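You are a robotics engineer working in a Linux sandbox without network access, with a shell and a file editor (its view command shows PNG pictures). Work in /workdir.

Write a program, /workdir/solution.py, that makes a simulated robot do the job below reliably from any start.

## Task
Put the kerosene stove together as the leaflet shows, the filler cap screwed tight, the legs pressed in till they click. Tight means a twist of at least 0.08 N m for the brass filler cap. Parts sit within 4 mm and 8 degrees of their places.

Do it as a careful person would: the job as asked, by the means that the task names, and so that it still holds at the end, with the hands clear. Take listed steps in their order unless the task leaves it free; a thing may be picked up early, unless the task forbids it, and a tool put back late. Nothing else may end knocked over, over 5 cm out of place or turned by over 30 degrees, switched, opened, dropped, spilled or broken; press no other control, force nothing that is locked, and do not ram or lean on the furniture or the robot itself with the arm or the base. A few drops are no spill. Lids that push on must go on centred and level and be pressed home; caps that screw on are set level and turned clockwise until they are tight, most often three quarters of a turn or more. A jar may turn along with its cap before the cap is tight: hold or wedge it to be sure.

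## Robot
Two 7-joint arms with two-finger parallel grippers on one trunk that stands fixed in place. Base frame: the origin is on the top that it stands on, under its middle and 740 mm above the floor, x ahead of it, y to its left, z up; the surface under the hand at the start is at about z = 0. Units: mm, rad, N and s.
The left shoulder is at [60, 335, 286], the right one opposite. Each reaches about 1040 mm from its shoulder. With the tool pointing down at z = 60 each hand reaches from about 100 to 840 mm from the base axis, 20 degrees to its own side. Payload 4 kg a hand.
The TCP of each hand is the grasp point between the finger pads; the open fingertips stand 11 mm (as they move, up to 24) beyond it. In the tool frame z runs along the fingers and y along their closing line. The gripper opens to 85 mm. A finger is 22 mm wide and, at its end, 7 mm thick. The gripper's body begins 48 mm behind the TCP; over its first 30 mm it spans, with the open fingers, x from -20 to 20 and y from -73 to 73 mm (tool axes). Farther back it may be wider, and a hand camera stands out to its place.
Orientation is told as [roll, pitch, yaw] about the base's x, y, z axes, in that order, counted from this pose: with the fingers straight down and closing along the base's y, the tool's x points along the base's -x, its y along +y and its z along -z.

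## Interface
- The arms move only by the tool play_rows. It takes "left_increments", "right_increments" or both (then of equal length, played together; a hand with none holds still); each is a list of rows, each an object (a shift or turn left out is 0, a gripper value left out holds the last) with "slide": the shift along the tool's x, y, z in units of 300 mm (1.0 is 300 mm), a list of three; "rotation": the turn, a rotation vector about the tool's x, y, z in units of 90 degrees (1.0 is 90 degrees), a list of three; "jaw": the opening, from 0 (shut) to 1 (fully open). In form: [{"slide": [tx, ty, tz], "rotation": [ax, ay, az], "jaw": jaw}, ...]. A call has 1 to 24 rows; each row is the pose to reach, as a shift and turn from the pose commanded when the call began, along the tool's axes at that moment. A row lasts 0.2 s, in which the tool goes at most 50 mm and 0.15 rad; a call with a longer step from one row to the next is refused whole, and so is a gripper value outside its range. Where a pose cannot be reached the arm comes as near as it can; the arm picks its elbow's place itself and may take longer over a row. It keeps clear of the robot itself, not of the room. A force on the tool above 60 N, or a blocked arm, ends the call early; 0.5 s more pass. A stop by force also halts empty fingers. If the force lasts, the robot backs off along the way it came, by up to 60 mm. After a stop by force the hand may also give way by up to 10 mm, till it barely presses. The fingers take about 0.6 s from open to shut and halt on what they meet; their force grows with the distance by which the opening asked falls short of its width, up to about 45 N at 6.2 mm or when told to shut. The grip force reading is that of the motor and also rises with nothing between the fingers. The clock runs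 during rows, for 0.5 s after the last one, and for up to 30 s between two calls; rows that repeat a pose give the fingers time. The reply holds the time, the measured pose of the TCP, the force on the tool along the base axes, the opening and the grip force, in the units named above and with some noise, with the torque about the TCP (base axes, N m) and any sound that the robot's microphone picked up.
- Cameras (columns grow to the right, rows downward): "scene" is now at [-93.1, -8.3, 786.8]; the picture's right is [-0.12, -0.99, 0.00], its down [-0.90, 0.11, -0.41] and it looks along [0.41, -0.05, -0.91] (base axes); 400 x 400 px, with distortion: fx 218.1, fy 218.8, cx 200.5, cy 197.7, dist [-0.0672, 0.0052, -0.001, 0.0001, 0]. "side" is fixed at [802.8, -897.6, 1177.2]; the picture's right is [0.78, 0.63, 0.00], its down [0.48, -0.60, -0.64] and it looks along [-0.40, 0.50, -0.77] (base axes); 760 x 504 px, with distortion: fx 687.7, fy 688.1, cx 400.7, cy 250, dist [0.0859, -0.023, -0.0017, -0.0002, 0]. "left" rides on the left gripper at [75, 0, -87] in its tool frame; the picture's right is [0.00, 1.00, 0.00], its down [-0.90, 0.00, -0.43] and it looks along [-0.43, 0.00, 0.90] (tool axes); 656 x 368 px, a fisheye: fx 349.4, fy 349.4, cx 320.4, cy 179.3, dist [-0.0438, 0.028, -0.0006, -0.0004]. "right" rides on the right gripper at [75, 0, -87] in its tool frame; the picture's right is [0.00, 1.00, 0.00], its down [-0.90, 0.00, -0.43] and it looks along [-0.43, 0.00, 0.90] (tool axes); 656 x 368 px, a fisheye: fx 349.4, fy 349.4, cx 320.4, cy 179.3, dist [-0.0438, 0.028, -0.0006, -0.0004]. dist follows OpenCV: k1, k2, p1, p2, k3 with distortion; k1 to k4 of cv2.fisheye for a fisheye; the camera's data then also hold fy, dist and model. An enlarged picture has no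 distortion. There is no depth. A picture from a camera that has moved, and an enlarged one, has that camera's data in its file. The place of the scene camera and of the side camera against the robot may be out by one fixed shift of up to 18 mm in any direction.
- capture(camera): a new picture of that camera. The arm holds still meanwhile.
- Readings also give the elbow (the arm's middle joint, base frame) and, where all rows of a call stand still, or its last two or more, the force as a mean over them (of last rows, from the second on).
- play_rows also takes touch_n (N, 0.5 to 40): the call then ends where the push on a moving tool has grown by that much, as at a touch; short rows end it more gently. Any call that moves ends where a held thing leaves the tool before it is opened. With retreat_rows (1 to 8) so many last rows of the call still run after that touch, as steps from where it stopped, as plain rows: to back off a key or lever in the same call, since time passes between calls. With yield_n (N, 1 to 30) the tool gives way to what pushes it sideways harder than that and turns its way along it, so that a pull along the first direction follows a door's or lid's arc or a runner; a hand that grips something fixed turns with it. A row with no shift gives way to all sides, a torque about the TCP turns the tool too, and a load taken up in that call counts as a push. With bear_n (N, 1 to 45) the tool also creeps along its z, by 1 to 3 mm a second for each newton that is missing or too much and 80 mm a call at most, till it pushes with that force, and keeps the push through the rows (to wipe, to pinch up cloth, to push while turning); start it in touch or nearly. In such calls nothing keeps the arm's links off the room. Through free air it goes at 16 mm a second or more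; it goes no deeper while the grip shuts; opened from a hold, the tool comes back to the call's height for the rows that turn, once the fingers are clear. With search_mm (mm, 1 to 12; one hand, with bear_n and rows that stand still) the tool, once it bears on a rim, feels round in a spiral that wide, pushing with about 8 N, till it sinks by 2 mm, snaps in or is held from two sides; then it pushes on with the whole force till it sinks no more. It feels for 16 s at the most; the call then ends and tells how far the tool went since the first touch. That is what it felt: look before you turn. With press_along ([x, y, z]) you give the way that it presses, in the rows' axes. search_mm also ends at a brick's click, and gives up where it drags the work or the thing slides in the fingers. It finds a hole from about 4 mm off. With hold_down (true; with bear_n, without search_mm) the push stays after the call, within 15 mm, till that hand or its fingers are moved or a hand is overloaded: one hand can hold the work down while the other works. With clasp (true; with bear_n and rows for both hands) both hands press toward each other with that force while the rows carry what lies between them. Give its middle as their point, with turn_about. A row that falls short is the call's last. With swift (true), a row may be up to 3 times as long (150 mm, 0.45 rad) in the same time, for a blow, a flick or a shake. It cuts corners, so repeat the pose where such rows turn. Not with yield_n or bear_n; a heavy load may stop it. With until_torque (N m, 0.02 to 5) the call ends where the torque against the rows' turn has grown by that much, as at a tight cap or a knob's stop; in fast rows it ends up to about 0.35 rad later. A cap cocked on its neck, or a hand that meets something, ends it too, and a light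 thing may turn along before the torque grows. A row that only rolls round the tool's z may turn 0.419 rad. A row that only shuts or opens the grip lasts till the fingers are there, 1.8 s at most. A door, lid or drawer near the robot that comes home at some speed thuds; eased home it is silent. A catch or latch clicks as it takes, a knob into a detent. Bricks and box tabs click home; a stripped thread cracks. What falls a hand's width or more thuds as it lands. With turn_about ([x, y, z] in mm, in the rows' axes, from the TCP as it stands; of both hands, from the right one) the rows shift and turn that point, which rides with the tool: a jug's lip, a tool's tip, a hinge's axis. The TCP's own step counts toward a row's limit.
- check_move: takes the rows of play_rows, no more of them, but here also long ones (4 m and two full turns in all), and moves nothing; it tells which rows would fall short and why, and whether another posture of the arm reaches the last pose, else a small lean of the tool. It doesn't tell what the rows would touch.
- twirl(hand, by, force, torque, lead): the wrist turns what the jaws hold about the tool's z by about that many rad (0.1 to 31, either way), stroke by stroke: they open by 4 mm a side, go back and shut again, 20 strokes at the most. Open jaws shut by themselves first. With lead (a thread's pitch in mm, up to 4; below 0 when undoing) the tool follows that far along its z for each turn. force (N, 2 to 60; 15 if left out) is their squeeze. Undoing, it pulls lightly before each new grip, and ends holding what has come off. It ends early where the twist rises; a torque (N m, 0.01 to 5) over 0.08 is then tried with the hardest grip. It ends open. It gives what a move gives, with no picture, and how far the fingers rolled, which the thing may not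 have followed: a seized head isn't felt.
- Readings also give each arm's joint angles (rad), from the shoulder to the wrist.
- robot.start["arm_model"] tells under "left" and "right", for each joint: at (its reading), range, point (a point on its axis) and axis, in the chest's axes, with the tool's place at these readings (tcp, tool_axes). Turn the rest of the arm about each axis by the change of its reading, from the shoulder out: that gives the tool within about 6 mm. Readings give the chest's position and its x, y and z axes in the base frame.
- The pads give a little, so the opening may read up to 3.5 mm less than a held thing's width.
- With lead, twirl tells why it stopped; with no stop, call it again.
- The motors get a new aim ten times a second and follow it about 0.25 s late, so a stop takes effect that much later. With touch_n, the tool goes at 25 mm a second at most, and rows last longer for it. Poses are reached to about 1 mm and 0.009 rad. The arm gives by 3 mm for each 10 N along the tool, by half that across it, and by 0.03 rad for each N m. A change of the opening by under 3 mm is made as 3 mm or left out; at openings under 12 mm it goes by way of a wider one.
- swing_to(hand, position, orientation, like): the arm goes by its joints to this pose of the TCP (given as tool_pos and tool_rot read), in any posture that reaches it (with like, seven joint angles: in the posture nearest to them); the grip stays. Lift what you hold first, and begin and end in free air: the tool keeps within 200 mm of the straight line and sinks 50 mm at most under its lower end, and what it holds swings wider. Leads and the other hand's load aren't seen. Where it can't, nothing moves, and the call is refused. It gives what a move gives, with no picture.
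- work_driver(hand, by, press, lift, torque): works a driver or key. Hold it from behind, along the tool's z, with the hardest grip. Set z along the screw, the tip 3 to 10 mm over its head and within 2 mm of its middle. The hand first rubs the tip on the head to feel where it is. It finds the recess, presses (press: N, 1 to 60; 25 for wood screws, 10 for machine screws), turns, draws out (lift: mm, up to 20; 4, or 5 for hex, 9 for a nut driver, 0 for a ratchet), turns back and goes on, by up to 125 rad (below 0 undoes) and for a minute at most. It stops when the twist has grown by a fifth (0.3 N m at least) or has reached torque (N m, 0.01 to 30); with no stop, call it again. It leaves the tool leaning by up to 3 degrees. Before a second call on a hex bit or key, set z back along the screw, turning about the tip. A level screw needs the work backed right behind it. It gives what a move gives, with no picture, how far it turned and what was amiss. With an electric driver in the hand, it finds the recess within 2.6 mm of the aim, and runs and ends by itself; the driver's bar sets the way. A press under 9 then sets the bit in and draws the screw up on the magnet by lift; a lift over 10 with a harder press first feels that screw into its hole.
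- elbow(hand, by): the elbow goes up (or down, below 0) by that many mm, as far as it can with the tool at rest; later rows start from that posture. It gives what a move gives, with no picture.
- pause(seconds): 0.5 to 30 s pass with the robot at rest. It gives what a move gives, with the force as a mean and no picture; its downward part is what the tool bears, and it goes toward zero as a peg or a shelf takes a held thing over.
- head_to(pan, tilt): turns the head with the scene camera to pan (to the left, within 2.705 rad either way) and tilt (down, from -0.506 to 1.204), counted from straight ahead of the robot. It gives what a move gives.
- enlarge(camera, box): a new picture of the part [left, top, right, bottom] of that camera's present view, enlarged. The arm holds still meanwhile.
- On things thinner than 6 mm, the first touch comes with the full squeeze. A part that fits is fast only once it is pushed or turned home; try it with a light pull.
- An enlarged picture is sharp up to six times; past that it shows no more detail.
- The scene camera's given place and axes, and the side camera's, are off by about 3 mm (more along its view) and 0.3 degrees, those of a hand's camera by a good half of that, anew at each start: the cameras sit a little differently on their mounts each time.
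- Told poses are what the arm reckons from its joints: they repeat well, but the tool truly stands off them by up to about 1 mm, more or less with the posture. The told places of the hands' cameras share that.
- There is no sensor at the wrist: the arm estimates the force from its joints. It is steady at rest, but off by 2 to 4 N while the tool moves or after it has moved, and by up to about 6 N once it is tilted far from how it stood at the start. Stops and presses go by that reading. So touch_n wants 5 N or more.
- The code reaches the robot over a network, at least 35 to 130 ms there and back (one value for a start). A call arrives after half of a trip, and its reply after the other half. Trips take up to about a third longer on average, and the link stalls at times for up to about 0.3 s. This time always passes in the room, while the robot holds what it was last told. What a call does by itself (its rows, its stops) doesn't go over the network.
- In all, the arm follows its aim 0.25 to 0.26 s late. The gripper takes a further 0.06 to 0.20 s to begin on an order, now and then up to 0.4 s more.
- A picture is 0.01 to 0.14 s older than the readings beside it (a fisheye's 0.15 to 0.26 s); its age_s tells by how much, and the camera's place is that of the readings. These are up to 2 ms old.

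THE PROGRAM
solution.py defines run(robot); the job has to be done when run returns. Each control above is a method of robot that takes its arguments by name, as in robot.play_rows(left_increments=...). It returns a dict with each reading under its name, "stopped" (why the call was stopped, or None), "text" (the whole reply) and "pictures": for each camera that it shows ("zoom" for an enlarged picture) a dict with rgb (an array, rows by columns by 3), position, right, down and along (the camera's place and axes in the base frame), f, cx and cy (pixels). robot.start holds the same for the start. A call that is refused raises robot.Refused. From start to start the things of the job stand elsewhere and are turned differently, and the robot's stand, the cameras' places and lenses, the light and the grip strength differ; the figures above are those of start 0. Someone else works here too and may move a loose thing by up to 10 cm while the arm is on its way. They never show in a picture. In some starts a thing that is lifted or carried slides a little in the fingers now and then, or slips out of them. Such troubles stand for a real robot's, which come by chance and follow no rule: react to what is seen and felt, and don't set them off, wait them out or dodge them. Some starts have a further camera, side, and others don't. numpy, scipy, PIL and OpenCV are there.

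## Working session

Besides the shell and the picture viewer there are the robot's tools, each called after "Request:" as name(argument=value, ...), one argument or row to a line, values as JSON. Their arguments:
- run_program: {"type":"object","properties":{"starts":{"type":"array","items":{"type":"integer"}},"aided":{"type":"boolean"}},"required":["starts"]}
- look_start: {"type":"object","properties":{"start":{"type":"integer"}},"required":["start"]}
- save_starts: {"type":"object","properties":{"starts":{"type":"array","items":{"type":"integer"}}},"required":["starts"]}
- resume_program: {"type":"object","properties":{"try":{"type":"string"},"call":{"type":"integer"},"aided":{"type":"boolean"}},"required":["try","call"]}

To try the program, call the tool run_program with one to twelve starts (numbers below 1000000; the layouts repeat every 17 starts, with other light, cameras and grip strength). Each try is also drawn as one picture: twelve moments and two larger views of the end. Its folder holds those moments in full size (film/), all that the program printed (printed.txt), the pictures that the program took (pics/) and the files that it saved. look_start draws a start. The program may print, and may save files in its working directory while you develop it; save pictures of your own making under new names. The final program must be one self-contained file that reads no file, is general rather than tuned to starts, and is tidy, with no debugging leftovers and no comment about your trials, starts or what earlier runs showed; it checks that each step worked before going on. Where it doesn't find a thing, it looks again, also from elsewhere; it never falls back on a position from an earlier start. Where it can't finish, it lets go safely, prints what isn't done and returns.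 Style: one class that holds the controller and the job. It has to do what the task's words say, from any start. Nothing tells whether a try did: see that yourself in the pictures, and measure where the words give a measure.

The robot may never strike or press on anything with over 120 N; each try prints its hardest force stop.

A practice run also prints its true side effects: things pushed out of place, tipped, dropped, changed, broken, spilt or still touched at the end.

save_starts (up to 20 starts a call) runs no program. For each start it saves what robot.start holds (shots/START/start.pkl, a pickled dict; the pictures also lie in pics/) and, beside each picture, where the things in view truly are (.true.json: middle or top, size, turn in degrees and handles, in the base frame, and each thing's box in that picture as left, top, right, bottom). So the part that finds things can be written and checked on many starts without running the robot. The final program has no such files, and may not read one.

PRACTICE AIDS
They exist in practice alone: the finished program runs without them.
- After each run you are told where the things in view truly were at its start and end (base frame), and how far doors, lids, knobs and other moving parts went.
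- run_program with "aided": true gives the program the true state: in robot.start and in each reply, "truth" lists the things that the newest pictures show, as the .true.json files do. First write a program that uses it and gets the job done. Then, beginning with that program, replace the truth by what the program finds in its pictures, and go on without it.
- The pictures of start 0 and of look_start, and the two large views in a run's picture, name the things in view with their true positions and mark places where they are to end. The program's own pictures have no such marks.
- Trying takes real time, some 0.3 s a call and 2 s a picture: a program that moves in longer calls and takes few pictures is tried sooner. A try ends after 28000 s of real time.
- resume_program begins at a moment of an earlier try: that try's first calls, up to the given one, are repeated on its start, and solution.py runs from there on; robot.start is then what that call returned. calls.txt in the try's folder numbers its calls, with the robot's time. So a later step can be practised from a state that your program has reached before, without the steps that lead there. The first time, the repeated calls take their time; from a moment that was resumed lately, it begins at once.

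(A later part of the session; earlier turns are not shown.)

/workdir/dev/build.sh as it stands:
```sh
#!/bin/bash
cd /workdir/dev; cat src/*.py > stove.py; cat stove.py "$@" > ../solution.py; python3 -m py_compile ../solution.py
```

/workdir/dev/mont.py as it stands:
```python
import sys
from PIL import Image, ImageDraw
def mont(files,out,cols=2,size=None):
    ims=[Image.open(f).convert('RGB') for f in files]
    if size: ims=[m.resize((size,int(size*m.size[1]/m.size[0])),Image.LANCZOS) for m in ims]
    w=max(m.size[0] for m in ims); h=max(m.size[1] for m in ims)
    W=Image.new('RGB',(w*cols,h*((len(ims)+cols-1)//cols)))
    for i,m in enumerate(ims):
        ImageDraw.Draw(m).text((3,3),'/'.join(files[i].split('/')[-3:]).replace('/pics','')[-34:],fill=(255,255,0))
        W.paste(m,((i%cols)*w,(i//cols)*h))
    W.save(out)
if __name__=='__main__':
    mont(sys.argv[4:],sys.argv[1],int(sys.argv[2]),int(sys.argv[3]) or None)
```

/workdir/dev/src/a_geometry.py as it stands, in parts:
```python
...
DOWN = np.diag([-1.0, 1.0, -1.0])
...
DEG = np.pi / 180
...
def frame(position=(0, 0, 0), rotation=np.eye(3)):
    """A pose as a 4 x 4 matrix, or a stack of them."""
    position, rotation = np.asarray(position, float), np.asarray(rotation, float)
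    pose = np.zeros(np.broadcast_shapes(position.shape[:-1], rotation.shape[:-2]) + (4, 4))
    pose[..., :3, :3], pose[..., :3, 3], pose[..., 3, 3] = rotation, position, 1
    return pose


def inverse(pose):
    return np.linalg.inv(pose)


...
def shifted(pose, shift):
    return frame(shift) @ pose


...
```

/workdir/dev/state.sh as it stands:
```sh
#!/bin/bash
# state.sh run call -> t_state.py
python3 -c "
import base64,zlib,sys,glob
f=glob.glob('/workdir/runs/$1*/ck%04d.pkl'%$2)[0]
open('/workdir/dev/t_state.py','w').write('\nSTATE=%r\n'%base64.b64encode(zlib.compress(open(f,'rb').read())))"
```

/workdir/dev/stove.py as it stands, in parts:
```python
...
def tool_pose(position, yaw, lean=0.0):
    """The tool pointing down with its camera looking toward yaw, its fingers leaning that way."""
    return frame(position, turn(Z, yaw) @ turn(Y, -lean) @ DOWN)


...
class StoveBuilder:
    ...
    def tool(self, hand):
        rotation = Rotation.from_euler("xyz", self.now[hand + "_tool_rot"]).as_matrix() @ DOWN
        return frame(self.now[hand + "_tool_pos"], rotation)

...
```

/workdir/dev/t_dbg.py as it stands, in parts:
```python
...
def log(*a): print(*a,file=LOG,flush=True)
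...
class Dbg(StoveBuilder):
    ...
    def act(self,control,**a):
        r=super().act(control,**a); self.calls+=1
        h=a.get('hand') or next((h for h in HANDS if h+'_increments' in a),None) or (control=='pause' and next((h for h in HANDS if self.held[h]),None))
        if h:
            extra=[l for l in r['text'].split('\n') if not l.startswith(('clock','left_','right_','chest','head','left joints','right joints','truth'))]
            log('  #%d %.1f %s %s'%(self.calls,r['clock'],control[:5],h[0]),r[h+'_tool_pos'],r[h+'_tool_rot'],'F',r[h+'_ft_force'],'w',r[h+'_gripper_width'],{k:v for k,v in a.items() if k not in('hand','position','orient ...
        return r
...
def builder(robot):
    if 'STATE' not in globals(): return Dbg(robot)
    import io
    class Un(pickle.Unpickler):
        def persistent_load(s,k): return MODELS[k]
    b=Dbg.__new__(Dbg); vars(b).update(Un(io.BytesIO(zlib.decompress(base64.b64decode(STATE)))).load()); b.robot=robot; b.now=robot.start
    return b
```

```bash
cd /workdir/runs/010_start0; grep -v 'fit tank' log.txt | cut -c1-200 | sed 's/ F \[.*\] w/ w/' | awk '/CHECKPOINT/{f=1} !f && /^  #/{print substr($0,1,75); next} {print}'
```

```text
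  #1 1.0 play_ l [536.6, 84.4, 281.3] [0.0, -0.002, 0.0] w 85.2   
  #2 2.3 play_ l [536.3, 84.3, 370.7] [0.0, -0.002, 0.0] w 85.2   
  #3 3.2 play_ r [464.4, -437.5, 295.8] [0.0, 0.0, 0.0] w 85.2   
  #4 4.4 play_ r [464.5, -437.0, 370.4] [0.0, -0.002, 0.002] w 85.2   
  #5 6.7 swing r [441.9, -202.7, 350.5] [-0.028, 0.183, 1.291] w 85.2  [0.8
  #6 8.9 swing r [308.8, 1.1, 370.1] [0.0, 0.349, 2.62] w 85.2  [1.18, 0.24
  view 1 right zoom 1.0
search tank  [(0.32, 1.0, [292.0, -41.0, 44.0]), (0.14, 1.0, [292.0, -41.0, 44.0]), (0.1, 1.0, [296.0, -65.0, 44.0])]
  view 2 right zoom 2.9
search tank ZOOM [(0.44, 1.0, [291.0, -41.0, 44.0]), (0.41, 1.0, [291.0, -41.0, 44.0]), (0.4, 1.0, [291.0, -41.0, 44.0])]
search ring  [(0.37, 0.7, [374.0, -313.0, 8.0]), (0.36, 0.82, [374.0, -313.0, 8.0]), (0.31, 0.7, [374.0, -313.0, 8.0])]
  view 3 right zoom 3.0
search ring ZOOM [(0.41, 1.0, [374.0, -313.0, 8.0]), (0.38, 1.0, [374.0, -313.0, 8.0]), (0.21, 1.0, [374.0, -313.0, 8.0])]
search leg stand  [(0.24, 0.92, [128.0, -196.0, 71.0]), (0.03, 1.0, [485.0, 255.0, 71.0]), (0.02, 1.0, [531.0, 269.0, 71.0])]
  view 4 right zoom 2.7
search leg stand ZOOM [(0.22, 0.75, [107.0, -235.0, 71.0]), (0.13, 0.65, [148.0, -155.0, 71.0]), (0.1, 0.97, [108.0, -235.0, 71.0])]
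search wick stand  [(0.24, 0.93, [168.0, 135.0, 31.0]), (0.15, 0.77, [148.0, 156.0, 31.0]), (0.05, 0.82, [146.0, 132.0, 31.0])]
  view 5 right zoom 4.0
search wick stand ZOOM [(0.21, 1.0, [167.0, 135.0, 31.0]), (0.09, 1.0, [188.0, 154.0, 31.0]), (0.05, 1.0, [167.0, 130.0, 31.0])]
search wide tube  [(0.26, 1.0, [506.0, 227.0, 44.0]), (0.05, 1.0, [537.0, 271.0, 44.0]), (0.03, 1.0, [417.0, 126.0, 44.0])]
  view 6 right zoom 3.4
search wide tube ZOOM [(0.3, 1.0, [505.0, 227.0, 44.0]), (0.03, 0.98, [540.0, 272.0, 44.0]), (0.02, 0.92, [486.0, 181.0, 44.0])]
search narrow tube  [(0.37, 1.0, [399.0, 151.0, 40.0]), (0.02, 0.62, [161.0, -652.0, 40.0])]
  view 7 right zoom 5.4
search narrow tube ZOOM [(0.38, 1.0, [399.0, 151.0, 40.0]), (0.03, 1.0, [409.0, 185.0, 40.0])]
search spreader  [(0.48, 1.0, [429.0, 354.0, 12.0]), (0.08, 0.88, [153.0, -152.0, 12.0]), (0.02, 1.0, [447.0, 358.0, 12.0])]
  view 8 right zoom 3.7
search spreader ZOOM [(0.23, 1.0, [429.0, 356.0, 12.0]), (0.03, 1.0, [443.0, 344.0, 12.0]), (0.02, 1.0, [412.0, 353.0, 12.0])]
search cap  [(0.08, 0.97, [152.0, -153.0, 9.0]), (0.07, 1.0, [216.0, -664.0, 9.0]), (0.02, 1.0, [235.0, -662.0, 9.0])]
  view 9 right zoom 5.1
search cap ZOOM [(0.07, 1.0, [157.0, -155.0, 9.0]), (0.05, 1.0, [150.0, -159.0, 9.0])]
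  view 10 right zoom 2.1
search cap ZOOM [(0.09, 1.0, [211.0, -682.0, 9.0]), (0.08, 1.0, [226.0, -694.0, 9.0]), (0.08, 1.0, [233.0, -668.0, 9.0])]
search rest  [(0.44, 1.0, [159.0, -484.0, 15.0]), (0.34, 1.0, [97.0, -187.0, 15.0]), (0.24, 1.0, [277.0, -457.0, 15.0])]
  view 11 right zoom 2.5
search rest ZOOM [(0.5, 1.0, [159.0, -483.0, 15.0]), (0.24, 1.0, [154.0, -463.0, 15.0]), (0.16, 1.0, [155.0, -483.0, 15.0])]
search rest  [(0.46, 1.0, [250.0, -521.0, 15.0]), (0.34, 1.0, [97.0, -187.0, 15.0]), (0.26, 0.8, [131.0, -166.0, 15.0])]
  view 12 right zoom 2.3
search rest ZOOM [(0.49, 1.0, [250.0, -520.0, 15.0]), (0.49, 1.0, [250.0, -520.0, 15.0]), (0.18, 1.0, [249.0, -523.0, 15.0])]
search rest  [(0.45, 1.0, [271.0, -459.0, 15.0]), (0.34, 1.0, [97.0, -187.0, 15.0]), (0.26, 0.8, [131.0, -166.0, 15.0])]
  view 13 right zoom 2.7
search rest ZOOM [(0.48, 1.0, [270.0, -459.0, 15.0]), (0.44, 1.0, [270.0, -459.0, 15.0]), (0.15, 1.0, [275.0, -468.0, 15.0])]
  #21 23.8 swing r [538.9, -382.9, 369.7] [-0.002, 0.349, 1.572] w 85.2  [0
  view 14 right zoom 1.0
search leaflet  [(0.25, 0.9, [620.0, -318.0, 132.0]), (0.21, 0.62, [618.0, -268.0, 132.0]), (0.15, 0.8, [620.0, -306.0, 132.0])]
search cap  [(0.06, 1.0, [16.0, -664.0, 9.0]), (0.03, 1.0, [-33.0, -663.0, 9.0]), (0.02, 1.0, [5.0, -667.0, 9.0])]
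  #24 28.4 swing l [373.0, 427.1, 389.9] [0.237, 0.132, 0.687] w 85.2  [-0.
  #25 30.9 swing l [138.5, 417.9, 370.2] [-0.003, 0.347, 1.568] w 85.2  [-1
  view 15 left zoom 1.0
search cap  [(0.48, 1.0, [273.0, 367.0, 9.0]), (0.03, 1.0, [748.0, 146.0, 9.0]), (0.03, 1.0, [749.0, 124.0, 9.0])]
  view 16 left zoom 5.7
search cap ZOOM [(0.3, 1.0, [272.0, 367.0, 9.0])]
  #29 35.8 swing l [362.2, 340.1, 357.3] [-0.002, 0.34, 0.784] w 85.2  [-0.
  #30 38.9 swing l [356.2, -41.9, 270.0] [0.003, 0.35, 0.003] w 85.2  [0.71
  #31 40.0 swing l [355.3, -41.6, 270.2] [-0.033, 0.354, -0.103] w 85.2  [0
  view 17 left zoom 2.6
  #34 47.6 swing l [355.8, -41.6, 269.7] [0.337, -0.11, 1.878] w 85.2  [0.7
  view 18 left zoom 2.6
  #37 55.2 swing l [355.7, -40.8, 270.2] [-0.243, -0.255, -2.361] w 85.2  [
  view 19 left zoom 2.5
  #40 62.1 swing l [388.4, 424.2, 391.0] [-0.002, -0.002, -1.569] w 85.2  [
  #41 64.6 swing r [455.3, -128.9, 317.4] [0.0, 0.337, 1.834] w 85.2  [0.69
  #42 66.7 swing r [258.7, 13.8, 270.3] [-0.002, 0.351, 2.094] w 85.2  [1.2
  #43 67.9 swing r [259.2, 13.5, 270.3] [-0.056, 0.344, 1.941] w 85.2  [1.2
  view 20 right zoom 2.6
  #46 75.5 swing r [259.2, 13.2, 270.4] [0.333, -0.096, -2.351] w 85.2  [1.
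  view 21 right zoom 2.6
  #49 83.2 swing r [259.4, 13.3, 269.7] [-0.234, -0.267, -0.3] w 85.2  [1.2
  view 22 right zoom 2.6
CHECKPOINT 51 calibrated
plan right 4.094957151838173 0.2617993877991494 [271.23 362.87  29.96] [-134.84 -103.47  -17.75] [208.88 -41.18  84.63] [  21.49 -163.61    2.78] 0.9444871600000013
  #52 94.5 swing l [241.8, 572.5, 392.7] [-0.007, -0.009, -0.389] w 85.2  [-0.843, -0.026, 0.096, 1.611, -0.007, 1.562, -1.812] 
  #53 96.9 swing l [59.8, 595.0, 390.9] [0.0, -0.003, 0.789] w 85.2  [-1.492, -0.12, 0.073, 1.702, 0.007, 1.559, -2.365] 
  #54 98.5 play_ r [259.3, 13.2, 269.7] [-0.236, -0.267, -0.3] w 39.1   
  #55 103.5 swing r [271.2, 362.5, 133.5] [0.002, 0.258, -1.827] w 39.1  [1.274, 0.962, 0.014, 0.913, -0.024, 1.009, 0.056] 
  view 23 right zoom 3.0
  fit cap [23] s=0.72 at [273.45 364.59   0.  ] moved [ 1.06 -2.59  0.  ] [0. 0. 0.]
  #58 106.0 play_ r [272.0, 360.9, 51.4] [0.002, 0.267, -1.836] w 39.1   
  view 24 right zoom 2.0
  fit cap [24] s=0.64 at [273.29 364.39   0.  ] moved [-0.16 -0.2   0.  ] [0. 0. 0.]
  #61 107.9 play_ r [272.3, 360.2, 46.0] [-0.007, 0.258, -1.838] w 39.1   
  #62 108.7 play_ r [272.1, 359.9, 46.9] [0.002, 0.267, -1.827] w 39.1   
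  #63 109.4 play_ r [272.0, 360.5, 46.2] [0.004, 0.26, -1.836] w 39.1   
  #64 111.0 play_ r [272.1, 359.7, 30.3] [-0.005, 0.256, -1.829] w 39.1 {'touch_n': 9}  
  #65 111.9 play_ r [272.4, 360.4, 29.4] [0.002, 0.265, -1.836] w 39.1   
  #66 112.8 play_ r [271.9, 359.5, 30.0] [0.002, 0.265, -1.836] w 39.1   
  #67 113.6 play_ r [272.7, 360.7, 29.9] [-0.004, 0.26, -1.829] w 39.1   
  #68 114.3 play_ r [271.0, 359.9, 29.8] [-0.004, 0.26, -1.829] w 39.1   
  #69 115.5 play_ r [271.0, 360.0, 30.1] [-0.004, 0.26, -1.829] w 26.7   
  #70 117.0 play_ r [271.3, 359.8, 75.2] [-0.004, 0.26, -1.829] w 26.7   
  #71 119.1 play_ r [271.2, 359.7, 134.4] [-0.004, 0.26, -1.829] w 26.7   
  #72 127.9 swing r [209.3, -41.2, 135.0] [-0.001, 0.26, 0.263] w 26.7  [0.89, 0.431, -0.063, 1.983, -0.169, 0.939, 2.569] 
  #73 128.8 play_ r [209.4, -40.9, 105.0] [-0.003, 0.263, 0.263] w 26.7   
  #74 129.9 pause r [209.4, -40.9, 104.9] [-0.005, 0.263, 0.263] w 26.7   
  view 25 right zoom 1.7
  fit cap [25] s=0.45 at [203.02 -42.98  75.32] moved [-1.67 -0.66  0.5 ] [ 0.24 -0.34 -0.04]
  #76 130.9 play_ r [211.0, -41.1, 98.0] [-0.005, 0.263, 0.27] w 26.7   
  #77 131.7 play_ r [212.4, -40.8, 98.2] [-0.011, 0.276, 0.262] w 26.7   
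  #78 132.4 play_ r [211.5, -42.1, 98.7] [0.0, 0.264, 0.265] w 26.7   
  #79 133.2 play_ r [211.8, -40.7, 97.6] [-0.005, 0.274, 0.264] w 26.7   
  #80 134.3 pause r [211.7, -40.7, 97.8] [-0.005, 0.274, 0.264] w 26.7   
  view 26 right zoom 1.7
  fit cap [26] s=0.43 at [205.3  -42.88  68.23] moved [ 0.3  -0.01 -0.07] [-0.28 -0.4   0.11]
  #82 135.3 play_ r [211.7, -40.7, 92.8] [0.001, 0.271, 0.265] w 26.7   
  #83 136.1 play_ r [211.5, -40.7, 93.7] [0.001, 0.271, 0.265] w 26.7   
  #84 136.8 play_ r [211.5, -40.7, 93.6] [0.001, 0.271, 0.265] w 26.7   
  #85 137.6 play_ r [211.4, -39.9, 93.2] [-0.003, 0.283, 0.265] w 26.7   
CHECKPOINT 85 cap hovering
  #86 140.2 play_ r [210.6, -40.6, 86.4] [0.0, 0.272, 0.265] w 26.7 {'touch_n': 7}  stopped in row 10 (right hand): the force on the tool changed by as much as was asked; the comman
  #87 141.2 pause r [210.6, -40.6, 86.4] [0.0, 0.272, 0.265] w 26.7   
cap at [204.22 -42.63  56.81] [-0.01 -0.02 14.98]
  view 27 right zoom 1.7
CHECKPOINT 88 cap on
```

```bash
cd /workdir/runs/010_start0; grep '#86' log.txt; sed -n '/#74/,$p' log.txt | cut -c1-120 | head -20; python3 /workdir/dev/mont.py /workdir/pics/m.png 3 500 o024.jpg o025.jpg o026.jpg pics/$(ls pics | grep zoom.png | tail -1)
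cd /workdir/dev; ./state.sh 010 51; cat > t_b.py <<'E'
def run(robot):
    b=builder(robot); h='right'
    rng=np.random.default_rng(0); out=[]
    def mv(s,r,n=1,**k):
        T=b.tool(h); b.act('play_rows',right_increments=[{'slide':(np.array(s)*min(i+1,n)/n/300).tolist(),'rotation':(np.array(r)*min(i+1,n)/n/(np.pi/2)).tolist()} for i in range(n)],**k)
        D=inverse(T)@b.tool(h); print('ask',np.array(s,float),np.array(r)*1000.,'got',D[:3,3],Rotation.from_matrix(D[:3,:3]).as_rotvec()*1000)
    for i in range(8): mv((0.2,0,0),(0,0,0))
    for i in range(8): mv((0,-0.35,0),(0,0,0))
    for i in range(5): mv((0,0,0.6),(0,0,0))
    for i in range(8): mv((0,0,0),(0.002,0,0))
    for i in range(6): mv((0,0,0),(0,0,-0.005))
    for i in range(8): mv(rng.uniform(-5,5,3),(0,0,0))
    for i in range(6): mv(rng.uniform(-5,5,3),rng.uniform(-.04,.04,3),3)
    for i in range(6): mv(rng.uniform(-2,2,3),(0,0,0),2,touch_n=8)
E
./build.sh t_dbg.py t_state.py t_b.py
```

```text
  #86 140.2 play_ r [210.6, -40.6, 86.4] [0.0, 0.272, 0.265] F [-0.1, 2.0, 2.3] w 26.7 {'touch_n': 7}  stopped in row 10 (right hand): the force on the tool changed by as much as was asked; the commanded pose now lies on the row's line, as far along as the tool got
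  #74 129.9 pause r [209.4, -40.9, 104.9] [-0.005, 0.263, 0.263] F [0.0, 1.5, 0.9] w 26.7   
  view 25 right zoom 1.7
  fit cap [25] s=0.45 at [203.02 -42.98  75.32] moved [-1.67 -0.66  0.5 ] [ 0.24 -0.34 -0.04]
  fit tank [25] s=0.65 at [291.06 -43.39   0.04] moved [ 0.64 -1.02  0.  ] [0. 0. 0.]
  #76 130.9 play_ r [211.0, -41.1, 98.0] [-0.005, 0.263, 0.27] F [-1.4, 2.6, 1.1] w 26.7   
  #77 131.7 play_ r [212.4, -40.8, 98.2] [-0.011, 0.276, 0.262] F [-0.1, 2.1, 1.6] w 26.7   
  #78 132.4 play_ r [211.5, -42.1, 98.7] [0.0, 0.264, 0.265] F [0.6, 2.2, 1.7] w 26.7   
  #79 133.2 play_ r [211.8, -40.7, 97.6] [-0.005, 0.274, 0.264] F [0.6, 2.6, 1.1] w 26.7   
  #80 134.3 pause r [211.7, -40.7, 97.8] [-0.005, 0.274, 0.264] F [0.5, 2.6, 1.2] w 26.7   
  view 26 right zoom 1.7
  fit cap [26] s=0.43 at [205.3  -42.88  68.23] moved [ 0.3  -0.01 -0.07] [-0.28 -0.4   0.11]
  fit tank [26] s=0.67 at [291.03 -42.61   0.04] moved [ 0.61 -0.25  0.  ] [0. 0. 0.]
  #82 135.3 play_ r [211.7, -40.7, 92.8] [0.001, 0.271, 0.265] F [-0.7, 3.1, 1.8] w 26.7   
  #83 136.1 play_ r [211.5, -40.7, 93.7] [0.001, 0.271, 0.265] F [-0.9, 2.7, 1.6] w 26.7   
  #84 136.8 play_ r [211.5, -40.7, 93.6] [0.001, 0.271, 0.265] F [-0.9, 2.6, 1.6] w 26.7   
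  #85 137.6 play_ r [211.4, -39.9, 93.2] [-0.003, 0.283, 0.265] F [-0.5, 2.9, 0.4] w 26.7   
CHECKPOINT 85 cap hovering
  #86 140.2 play_ r [210.6, -40.6, 86.4] [0.0, 0.272, 0.265] F [-0.1, 2.0, 2.3] w 26.7 {'touch_n': 7}  stopped in row 10
  #87 141.2 pause r [210.6, -40.6, 86.4] [0.0, 0.272, 0.265] F [0.2, 2.1, 2.1] w 26.7   
cap at [204.22 -42.63  56.81] [-0.01 -0.02 14.98]
```

View /workdir/pics/m.png

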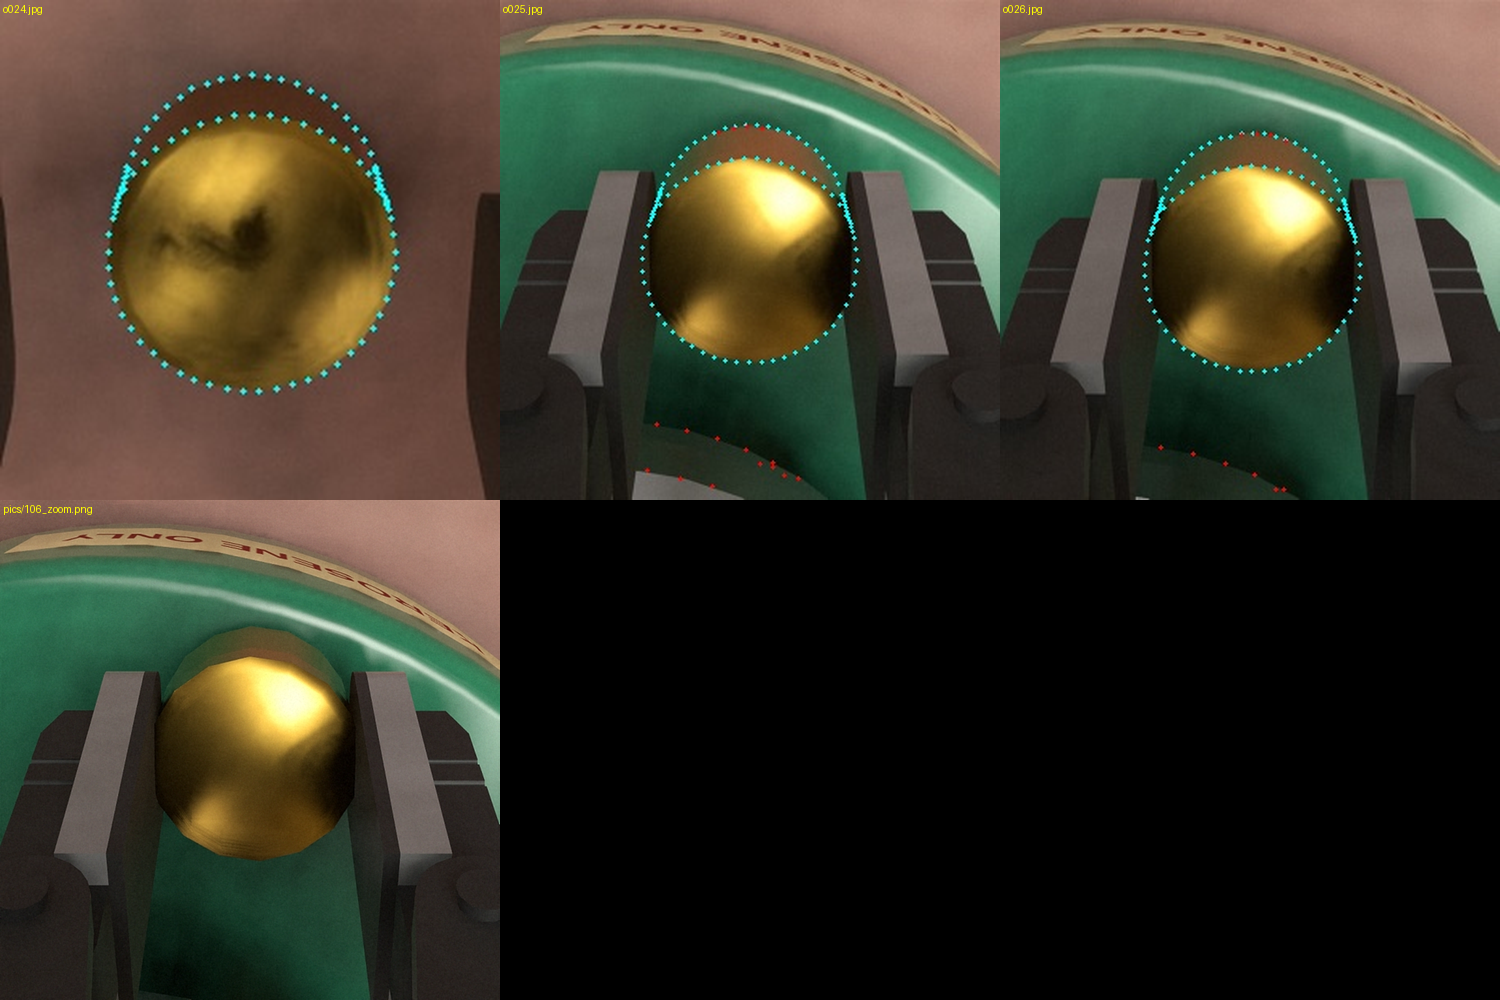

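Request:
resume_program(
  try="runs/010_start0",
  call=51,
)

```text
start 0: the program ran to its end; ended at 129 s after 55 calls; force stops 0; side effects: none; picture: runs/011_start0/film.png
truly, at the start (base frame, mm): stiff wick middle [148.0, 173.0, 33.0], turned -91.0 degrees; stiff wick middle [188.0, 172.0, 33.0], turned -91.0 degrees; stiff wick middle [188.0, 132.0, 33.0], turned -91.0 degrees; stiff wick middle [187.0, 92.0, 33.0], turned -91.0 degrees; narrow flame tube middle [399.0, 149.0, 40.0], turned -95.0 degrees; brass flame spreader middle [428.0, 350.0, 13.0], turned 141.0 degrees; wide flame tube middle [505.0, 225.0, 44.0], turned 105.0 degrees; stove top ring middle [374.0, -316.0, 8.0], turned -90.0 degrees; iron pot rest middle [271.0, -462.0, 15.0], turned -62.0 degrees; iron pot rest middle [159.0, -487.0, 15.0], turned 105.0 degrees; iron pot rest middle [250.0, -524.0, 15.0], turned -170.0 degrees; brass filler cap middle [275.0, 365.0, 9.0], turned -80.0 degrees; stove leg middle [148.0, -157.0, 74.0], turned -117.0 degrees; stove leg middle [128.0, -197.0, 74.0], turned -117.0 degrees; stove leg middle [107.0, -238.0, 74.0], turned -117.0 degrees; leaflet middle [618.0, -320.0, 133.0], turned -87.0 degrees
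truly, at the end (base frame, mm): stiff wick middle [148.0, 173.0, 33.0], turned -91.0 degrees; stiff wick middle [188.0, 172.0, 33.0], turned -91.0 degrees; stiff wick middle [148.0, 133.0, 33.0], turned -91.0 degrees; stiff wick middle [188.0, 132.0, 33.0], turned -91.0 degrees; stiff wick middle [147.0, 93.0, 33.0], turned -91.0 degrees; stiff wick middle [187.0, 92.0, 33.0], turned -91.0 degrees; narrow flame tube middle [399.0, 149.0, 40.0], turned -95.0 degrees; brass flame spreader middle [428.0, 350.0, 13.0], turned 141.0 degrees; wide flame tube middle [505.0, 225.0, 44.0], turned 105.0 degrees; stove top ring middle [374.0, -316.0, 8.0], turned -90.0 degrees; iron pot rest middle [271.0, -462.0, 15.0], turned -62.0 degrees; iron pot rest middle [159.0, -487.0, 15.0], turned 105.0 degrees; iron pot rest middle [250.0, -524.0, 15.0], turned -170.0 degrees; brass filler cap middle [275.0, 365.0, 9.0], turned -80.0 degrees; stove leg middle [148.0, -157.0, 74.0], turned -117.0 degrees; stove leg middle [128.0, -197.0, 74.0], turned -117.0 degrees
 [-0. -0. -0.]
ask [0. 0. 0.] [2. 0. 0.] got [-0.03 -0.02 -0.09] [-0. -0. -0.]
ask [0. 0. 0.] [2. 0. 0.] got [ 0.01 -0.68  0.27] [-0. -0. -0.]
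ask [0. 0. 0.] [2. 0. 0.] got [0.08 0.07 0.28] [2. 0. 0.]
ask [0. 0. 0.] [2. 0. 0.] got [ 0.01  0.21 -0.37] [ 4.74  4.63 -2.12]
ask [0. 0. 0.] [2. 0. 0.] got [-0.14 -0.09  0.59] [ 0. -0.  0.]
ask [0. 0. 0.] [2. 0. 0.] got [0. 0. 0.] [ 0. -0.  0.]
ask [0. 0. 0.] [2. 0. 0.] got [0.26 0.07 0.12] [ 6.96 -1.91 -3.51]
ask [0. 0. 0.] [2. 0. 0.] got [-0.09  0.1  -0.11] [-0.  0. -0.]
ask [0. 0. 0.] [ 0.  0. -5.] got [-0.  0.  0.] [-0.  0. -0.]
ask [0. 0. 0.] [ 0.  0. -5.] got [-0.  0.  0.] [-0.  0. -0.]
ask [0. 0. 0.] [ 0.  0. -5.] got [ 0.12 -0.01  0.08] [-1.34 -3.11 -8.17]
ask [0. 0. 0.] [ 0.  0. -5.] got [-0.09  0.1  -0.11] [-1.05  6.8  -9.72]
ask [0. 0. 0.] [ 0.  0. -5.] got [-0.03 -0.09  0.03] [ 0. -0.  0.]
ask [0. 0. 0.] [ 0.  0. -5.] got [ 0.12 -0.01  0.08] [  6.22  -3.66 -10.04]
ask [ 1.37 -2.3  -4.59] [0. 0. 0.] got [ 0.79 -2.65 -4.86] [-2.  0.  0.]
ask [-4.83  3.13  4.13] [0. 0. 0.] got [-4.02  3.5   3.8 ] [ 2. -0.  0.]
ask [1.07 2.29 0.44] [0. 0. 0.] got [0.29 2.11 0.  ] [-0.  0. -0.]
ask [ 4.35  3.16 -4.97] [0. 0. 0.] got [ 5.21  3.03 -4.78] [-0.  0. -0.]
ask [ 3.57 -4.66  2.3 ] [0. 0. 0.] got [ 3.32 -4.13  2.45] [-0.  0. -0.]
ask [-3.24  3.63  0.41] [0. 0. 0.] got [-3.37  3.52  0.19] [-2.  0.  0.]
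ask [-2.   -0.77 -4.72] [0. 0. 0.] got [-2.18 -1.42 -4.06] [ 2. -0.  0.]
ask [-3.76  1.71  1.47] [0. 0. 0.] got [-3.56  2.08  1.27] [-0.  0. -0.]
ask [ 1.15 -1.16  4.97] [38.47 14.84 12.04] got [ 1.26 -0.96  5.26] [36.46 15.25  9.77]
ask [ 1.88 -1.11 -3.65] [ 17.72   2.03 -15.18] got [ 1.38 -1.62 -4.07] [15.05  5.53 -5.79]
ask [-0.14  3.89  4.34] [-11.38   5.72 -14.25] got [0.44 3.88 4.8 ] [ -3.39   1.99 -20.04]
ask [ 0.94 -1.62 -1.08] [ 31.22 -21.83   9.85] got [ 0.64 -1.15 -1.08] [ 25.24 -23.4    8.84]
ask [-4.16  3.33  2.87] [-20.85  30.12 -35.31] got [-4.25  2.93  3.32] [-18.07  33.79 -34.14]
ask [-1.64 -3.5  -0.5 ] [ 23.71 -21.55 -35.84] got [-1.83 -3.62 -0.86] [ 20.37 -23.03 -38.51]
ask [-0.38 -1.21 -1.64] [0. 0. 0.] got [-0.3  -0.63 -1.66] [-0. -0.  0.]
ask [ 0.32 -0.81  0.69] [0. 0. 0.] got [ 0.81 -0.92  0.04] [-0. -0.  0.]
ask [-1.2   1.77 -0.54] [0. 0. 0.] got [-1.25  1.77 -0.35] [-0. -0.  0.]
ask [-1.58  0.52  1.71] [0. 0. 0.] got [-2.13  0.12  2.43] [-0. -0.  0.]
ask [-0.24  1.82 -0.  ] [0. 0. 0.] got [ 0.1   1.66 -0.2 ] [-0. -0.  0.]
ask [-0.3   0.48  1.98] [0. 0. 0.] got [-0.63  0.76  1.51] [-0. -0.  0.]
```

```bash
cd /workdir/runs/011_start0; head -24 printed.txt; cut -c1-110 log.txt | head -60
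```

```text
ask [0.2 0.  0. ] [0. 0. 0.] got [-0. -0.  0.] [-0. -0. -0.]
ask [0.2 0.  0. ] [0. 0. 0.] got [ 1.19 -0.14 -0.3 ] [2. 0. 0.]
ask [0.2 0.  0. ] [0. 0. 0.] got [-0.24 -0.04 -0.03] [-2. -0. -0.]
ask [0.2 0.  0. ] [0. 0. 0.] got [0.05 0.11 0.06] [-0. -0. -0.]
ask [0.2 0.  0. ] [0. 0. 0.] got [-0.03 -0.09  0.03] [-0. -0. -0.]
ask [0.2 0.  0. ] [0. 0. 0.] got [ 0.03  0.09 -0.03] [-0. -0. -0.]
ask [0.2 0.  0. ] [0. 0. 0.] got [ 0.98 -0.23 -0.11] [2. 0. 0.]
ask [0.2 0.  0. ] [0. 0. 0.] got [-0.03 -0.02 -0.09] [-2. -0. -0.]
ask [ 0.   -0.35  0.  ] [0. 0. 0.] got [ 0. -0. -0.] [-0. -0. -0.]
ask [ 0.   -0.35  0.  ] [0. 0. 0.] got [-0.03 -0.09  0.03] [2. 0. 0.]
ask [ 0.   -0.35  0.  ] [0. 0. 0.] got [ 0.03  0.09 -0.03] [-2. -0. -0.]
ask [ 0.   -0.35  0.  ] [0. 0. 0.] got [-0.03 -0.09  0.03] [-0. -0. -0.]
ask [ 0.   -0.35  0.  ] [0. 0. 0.] got [-0.19 -1.25  0.35] [-0. -0. -0.]
ask [ 0.   -0.35  0.  ] [0. 0. 0.] got [ 0.03  0.09 -0.03] [-0. -0. -0.]
ask [ 0.   -0.35  0.  ] [0. 0. 0.] got [0.03 0.02 0.09] [-0. -0. -0.]
ask [ 0.   -0.35  0.  ] [0. 0. 0.] got [-0.19 -0.95  0.28] [-0. -0. -0.]
ask [0.  0.  0.6] [0. 0. 0.] got [-0.03 -0.02 -0.09] [-0. -0. -0.]
ask [0.  0.  0.6] [0. 0. 0.] got [0.13 0.34 1.16] [-0. -0. -0.]
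ask [0.  0.  0.6] [0. 0. 0.] got [-0. -0.  0.] [2. 0. 0.]
ask [0.  0.  0.6] [0. 0. 0.] got [0.2  0.42 0.8 ] [-2. -0. -0.]
ask [0.  0.  0.6] [0. 0. 0.] got [-0. -0.  0.] [-0. -0. -0.]
ask [0. 0. 0.] [2. 0. 0.] got [-0.03 -0.02 -0.09] [-0. -0. -0.]
ask [0. 0. 0.] [2. 0. 0.] got [ 0.01 -0.68  0.27] [-0. -0. -0.]
ask [0. 0. 0.] [2. 0. 0.] got [0.08 0.07 0.28] [2. 0. 0.]
  #52 85.0 play_ r [259.4, 13.1, 269.9] [-0.234, -0.267, -0.3] F [-0.1, 0.5, 1.2] w 85.2   
  #53 85.8 play_ r [258.2, 13.4, 269.9] [-0.236, -0.267, -0.3] F [-0.2, 0.0, 1.9] w 85.2   
  #54 86.5 play_ r [258.4, 13.3, 270.0] [-0.234, -0.267, -0.3] F [-0.2, 0.0, 1.9] w 85.2   
  #55 87.3 play_ r [258.4, 13.4, 269.9] [-0.234, -0.267, -0.3] F [-0.3, 0.1, 1.9] w 85.2   
  #56 88.0 play_ r [258.4, 13.3, 269.9] [-0.234, -0.267, -0.3] F [-0.3, 0.1, 1.9] w 85.2   
  #57 88.8 play_ r [258.4, 13.4, 269.9] [-0.234, -0.267, -0.3] F [-0.2, 0.0, 1.9] w 85.2   
  #58 89.5 play_ r [257.4, 13.5, 269.8] [-0.236, -0.267, -0.3] F [-0.4, 0.1, 1.9] w 85.2   
  #59 90.3 play_ r [257.4, 13.5, 269.9] [-0.234, -0.267, -0.3] F [-0.4, 0.1, 1.9] w 85.2   
  #60 91.1 play_ r [257.4, 13.5, 269.9] [-0.234, -0.267, -0.3] F [-0.4, 0.0, 2.1] w 85.2   
  #61 91.8 play_ r [257.4, 13.4, 269.9] [-0.236, -0.267, -0.3] F [-0.4, 0.2, 2.0] w 85.2   
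  #62 92.6 play_ r [257.4, 13.5, 269.9] [-0.234, -0.267, -0.3] F [-0.4, 0.0, 2.1] w 85.2   
  #63 93.3 play_ r [257.4, 13.4, 269.9] [-0.234, -0.267, -0.3] F [-0.4, 0.1, 2.1] w 85.2   
  #64 94.1 play_ r [257.2, 12.1, 269.9] [-0.234, -0.267, -0.3] F [0.2, 0.5, 1.6] w 85.2   
  #65 94.8 play_ r [257.2, 12.2, 269.9] [-0.234, -0.267, -0.3] F [0.2, 0.6, 1.6] w 85.2   
  #66 95.6 play_ r [257.2, 12.2, 269.8] [-0.234, -0.267, -0.3] F [0.1, 0.6, 1.5] w 85.2   
  #67 96.3 play_ r [257.1, 11.2, 269.8] [-0.234, -0.267, -0.3] F [-0.7, 0.0, 2.0] w 85.2   
  #68 97.1 play_ r [257.1, 11.2, 269.9] [-0.234, -0.267, -0.3] F [-0.6, 0.0, 1.8] w 85.2   
  #69 97.8 play_ r [257.3, 11.2, 268.7] [-0.234, -0.267, -0.3] F [0.5, 0.4, 2.0] w 85.2   
  #70 98.6 play_ r [257.3, 11.2, 268.7] [-0.236, -0.267, -0.3] F [0.5, 0.2, 2.0] w 85.2   
  #71 99.3 play_ r [257.4, 11.4, 267.8] [-0.234, -0.267, -0.3] F [0.4, 1.3, 2.1] w 85.2   
  #72 100.1 play_ r [257.4, 11.4, 267.8] [-0.234, -0.267, -0.3] F [0.4, 1.3, 2.1] w 85.2   
  #73 100.8 play_ r [257.4, 11.4, 267.9] [-0.234, -0.267, -0.3] F [0.4, 1.4, 2.2] w 85.2   
  #74 101.6 play_ r [257.2, 10.7, 267.8] [-0.234, -0.267, -0.3] F [0.0, 1.4, 2.1] w 85.2   
  #75 102.3 play_ r [257.2, 10.7, 267.5] [-0.236, -0.267, -0.3] F [0.0, 1.4, 2.1] w 85.2   
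  #76 103.1 play_ r [257.2, 11.0, 267.8] [-0.241, -0.262, -0.299] F [-0.8, 0.2, 1.5] w 85.2   
  #77 103.8 play_ r [257.4, 10.7, 267.3] [-0.241, -0.262, -0.299] F [-0.9, 0.5, 1.4] w 85.2   
  #78 104.6 play_ r [257.4, 10.7, 267.3] [-0.241, -0.262, -0.299] F [-0.8, 0.5, 1.6] w 85.2   
  #79 105.4 play_ r [257.2, 10.8, 267.1] [-0.249, -0.263, -0.295] F [-0.6, -0.2, 1.7] w 85.2   
  #80 106.1 play_ r [257.3, 10.9, 267.2] [-0.249, -0.263, -0.295] F [-0.6, -0.1, 1.6] w 85.2   
  #81 106.9 play_ r [257.3, 10.9, 267.2] [-0.249, -0.263, -0.295] F [-0.6, -0.1, 1.6] w 85.2   
  #82 107.6 play_ r [257.3, 10.9, 267.2] [-0.249, -0.263, -0.295] F [-0.7, -0.1, 1.7] w 85.2   
  #83 108.4 play_ r [257.2, 10.9, 267.1] [-0.25, -0.264, -0.286] F [-0.1, 0.1, 1.5] w 85.2   
  #84 109.1 play_ r [257.3, 11.0, 267.2] [-0.251, -0.255, -0.278] F [-0.5, -0.7, 1.5] w 85.2   
  #85 109.9 play_ r [257.3, 10.9, 267.2] [-0.251, -0.255, -0.278] F [-0.5, -0.8, 1.5] w 85.2   
  #86 110.6 play_ r [257.2, 10.9, 267.1] [-0.26, -0.256, -0.267] F [-0.7, -1.0, 2.0] w 85.2   
  #87 111.4 play_ r [254.8, 10.2, 272.1] [-0.258, -0.256, -0.267] F [0.3, 0.8, 0.4] w 85.2   
  #88 112.1 play_ r [260.3, 11.2, 268.7] [-0.26, -0.256, -0.267] F [0.8, -1.3, 0.8] w 85.2   
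  #89 112.9 play_ r [260.7, 13.2, 268.1] [-0.26, -0.256, -0.267] F [1.0, -0.9, 1.4] w 85.2   
  #90 113.6 play_ r [256.0, 18.8, 270.5] [-0.26, -0.256, -0.267] F [-0.9, -0.4, 1.8] w 85.2   
  #91 114.4 play_ r [252.0, 15.1, 268.4] [-0.26, -0.256, -0.267] F [-0.3, 0.8, 1.4] w 85.2   
  #92 115.1 play_ r [256.3, 17.4, 268.2] [-0.258, -0.256, -0.267] F [0.2, 0.9, 2.4] w 85.2   
  #93 116.0 play_ r [257.2, 16.8, 272.9] [-0.26, -0.256, -0.267] F [-1.0, -0.1, 2.0] w 85.2   
  #94 116.8 play_ r [261.4, 17.4, 272.1] [-0.26, -0.256, -0.267] F [-0.6, -0.5, 1.1] w 85.2   
  #95 117.9 play_ r [260.8, 15.2, 267.1] [-0.293, -0.244, -0.281] F [-1.1, 1.1, 3.8] w 85.2   
  #96 119.1 play_ r [258.4, 15.5, 271.0] [-0.309, -0.237, -0.277] F [-1.5, 0.1, 2.3] w 85.2   
  #97 120.2 play_ r [259.9, 17.4, 265.3] [-0.31, -0.229, -0.258] F [1.4, -0.5, 0.9] w 85.2   
  #98 121.4 play_ r [258.8, 16.9, 266.5] [-0.335, -0.254, -0.259] F [-0.1, 0.6, 2.6] w 85.2   
  #99 122.5 play_ r [264.2, 17.2, 263.6] [-0.322, -0.211, -0.237] F [-0.4, 1.3, 1.0] w 85.2   
  #100 123.7 play_ r [264.8, 13.8, 265.9] [-0.352, -0.22, -0.192] F [0.8, 0.8, 0.4] w 85.2   
  #101 124.6 play_ r [264.7, 13.8, 267.7] [-0.352, -0.22, -0.192] F [0.8, 0.2, 0.5] w 85.2 {'touch_n': 8}  
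  #102 125.6 play_ r [263.7, 13.1, 267.8] [-0.352, -0.22, -0.192] F [1.3, 1.1, 1.4] w 85.2 {'touch_n': 8}  
  #103 126.5 play_ r [265.3, 14.6, 267.8] [-0.352, -0.22, -0.192] F [0.7, 2.0, 0.4] w 85.2 {'touch_n': 8}  
  #104 127.5 play_ r [267.7, 13.4, 266.0] [-0.352, -0.22, -0.192] F [0.0, 1.8, 1.8] w 85.2 {'touch_n': 8}  
  #105 128.4 play_ r [268.0, 15.0, 265.6] [-0.352, -0.22, -0.192] F [0.5, 1.3, 1.8] w 85.2 {'touch_n': 8}  
  #106 129.4 play_ r [269.0, 15.0, 264.1] [-0.352, -0.22, -0.192] F [0.7, 0.5, 1.4] w 85.2 {'touch_n': 8}  
```

```bash
cd /workdir/dev; cat > t_b.py <<'E'
def run(robot):
    b=builder(robot); h='right'
    rng=np.random.default_rng(0)
    G=tool_pose((330,-100,220),0.7,0.2); C=[G]
    b.act('swing_to',hand=h,position=G[:3,3].tolist(),orientation=Rotation.from_matrix(G[:3,:3]@DOWN).as_euler('xyz').tolist())
    def to(G):
        M=inverse(C[0])@G; C[0]=G
        b.act('play_rows',right_increments=[{'slide':(M[:3,3]/300).tolist(),'rotation':(Rotation.from_matrix(M[:3,:3]).as_rotvec()/(np.pi/2)).tolist()}])
        e=Rotation.from_matrix(G[:3,:3]@DOWN).as_euler('xyz')
        log('CMD',G[:3,3],e/DEG,'got',b.now[h+'_tool_pos'],np.array(b.now[h+'_tool_rot'])/DEG)
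    for i in range(22): to(shifted(C[0],(0.13,0.17,-0.11)))
    for i in range(22):
        e=Rotation.from_matrix(C[0][:3,:3]@DOWN).as_euler('xyz')+np.array([.07,.09,.08])*DEG
        to(frame(C[0][:3,3],Rotation.from_euler('xyz',e).as_matrix()@DOWN))
    for i in range(16): to(frame(np.round(C[0][:3,3]+rng.uniform(-4,4,3)),C[0][:3,:3]))
    for i in range(8): to(shifted(C[0],(0,0,-3)))
E
./build.sh t_dbg.py t_state.py t_b.py
```

```text
(no output)
```

Request:
resume_program(
  try="runs/010_start0",
  call=51,
)

```text
start 0: the program ran to its end; ended at 141 s after 69 calls; force stops 0; side effects: none; picture: runs/012_start0/film.png
truly, at the start (base frame, mm): stiff wick middle [148.0, 173.0, 33.0], turned -91.0 degrees; stiff wick middle [188.0, 172.0, 33.0], turned -91.0 degrees; stiff wick middle [188.0, 132.0, 33.0], turned -91.0 degrees; stiff wick middle [187.0, 92.0, 33.0], turned -91.0 degrees; narrow flame tube middle [399.0, 149.0, 40.0], turned -95.0 degrees; brass flame spreader middle [428.0, 350.0, 13.0], turned 141.0 degrees; wide flame tube middle [505.0, 225.0, 44.0], turned 105.0 degrees; stove top ring middle [374.0, -316.0, 8.0], turned -90.0 degrees; iron pot rest middle [271.0, -462.0, 15.0], turned -62.0 degrees; iron pot rest middle [159.0, -487.0, 15.0], turned 105.0 degrees; iron pot rest middle [250.0, -524.0, 15.0], turned -170.0 degrees; brass filler cap middle [275.0, 365.0, 9.0], turned -80.0 degrees; stove leg middle [148.0, -157.0, 74.0], turned -117.0 degrees; stove leg middle [128.0, -197.0, 74.0], turned -117.0 degrees; stove leg middle [107.0, -238.0, 74.0], turned -117.0 degrees; leaflet middle [618.0, -320.0, 133.0], turned -87.0 degrees
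truly, at the end (base frame, mm): stiff wick middle [148.0, 173.0, 33.0], turned -91.0 degrees; stiff wick middle [188.0, 172.0, 33.0], turned -91.0 degrees; stiff wick middle [148.0, 133.0, 33.0], turned -91.0 degrees; stiff wick middle [188.0, 132.0, 33.0], turned -91.0 degrees; stiff wick middle [147.0, 93.0, 33.0], turned -91.0 degrees; stiff wick middle [187.0, 92.0, 33.0], turned -91.0 degrees; narrow flame tube middle [399.0, 149.0, 40.0], turned -95.0 degrees; brass flame spreader middle [428.0, 350.0, 13.0], turned 141.0 degrees; wide flame tube middle [505.0, 225.0, 44.0], turned 105.0 degrees; stove top ring middle [374.0, -316.0, 8.0], turned -90.0 degrees; iron pot rest middle [271.0, -462.0, 15.0], turned -62.0 degrees; iron pot rest middle [159.0, -487.0, 15.0], turned 105.0 degrees; iron pot rest middle [250.0, -524.0, 15.0], turned -170.0 degrees; brass filler cap middle [275.0, 365.0, 9.0], turned -80.0 degrees; stove leg middle [148.0, -157.0, 74.0], turned -117.0 degrees; stove leg middle [128.0, -197.0, 74.0], turned -117.0 degrees
```

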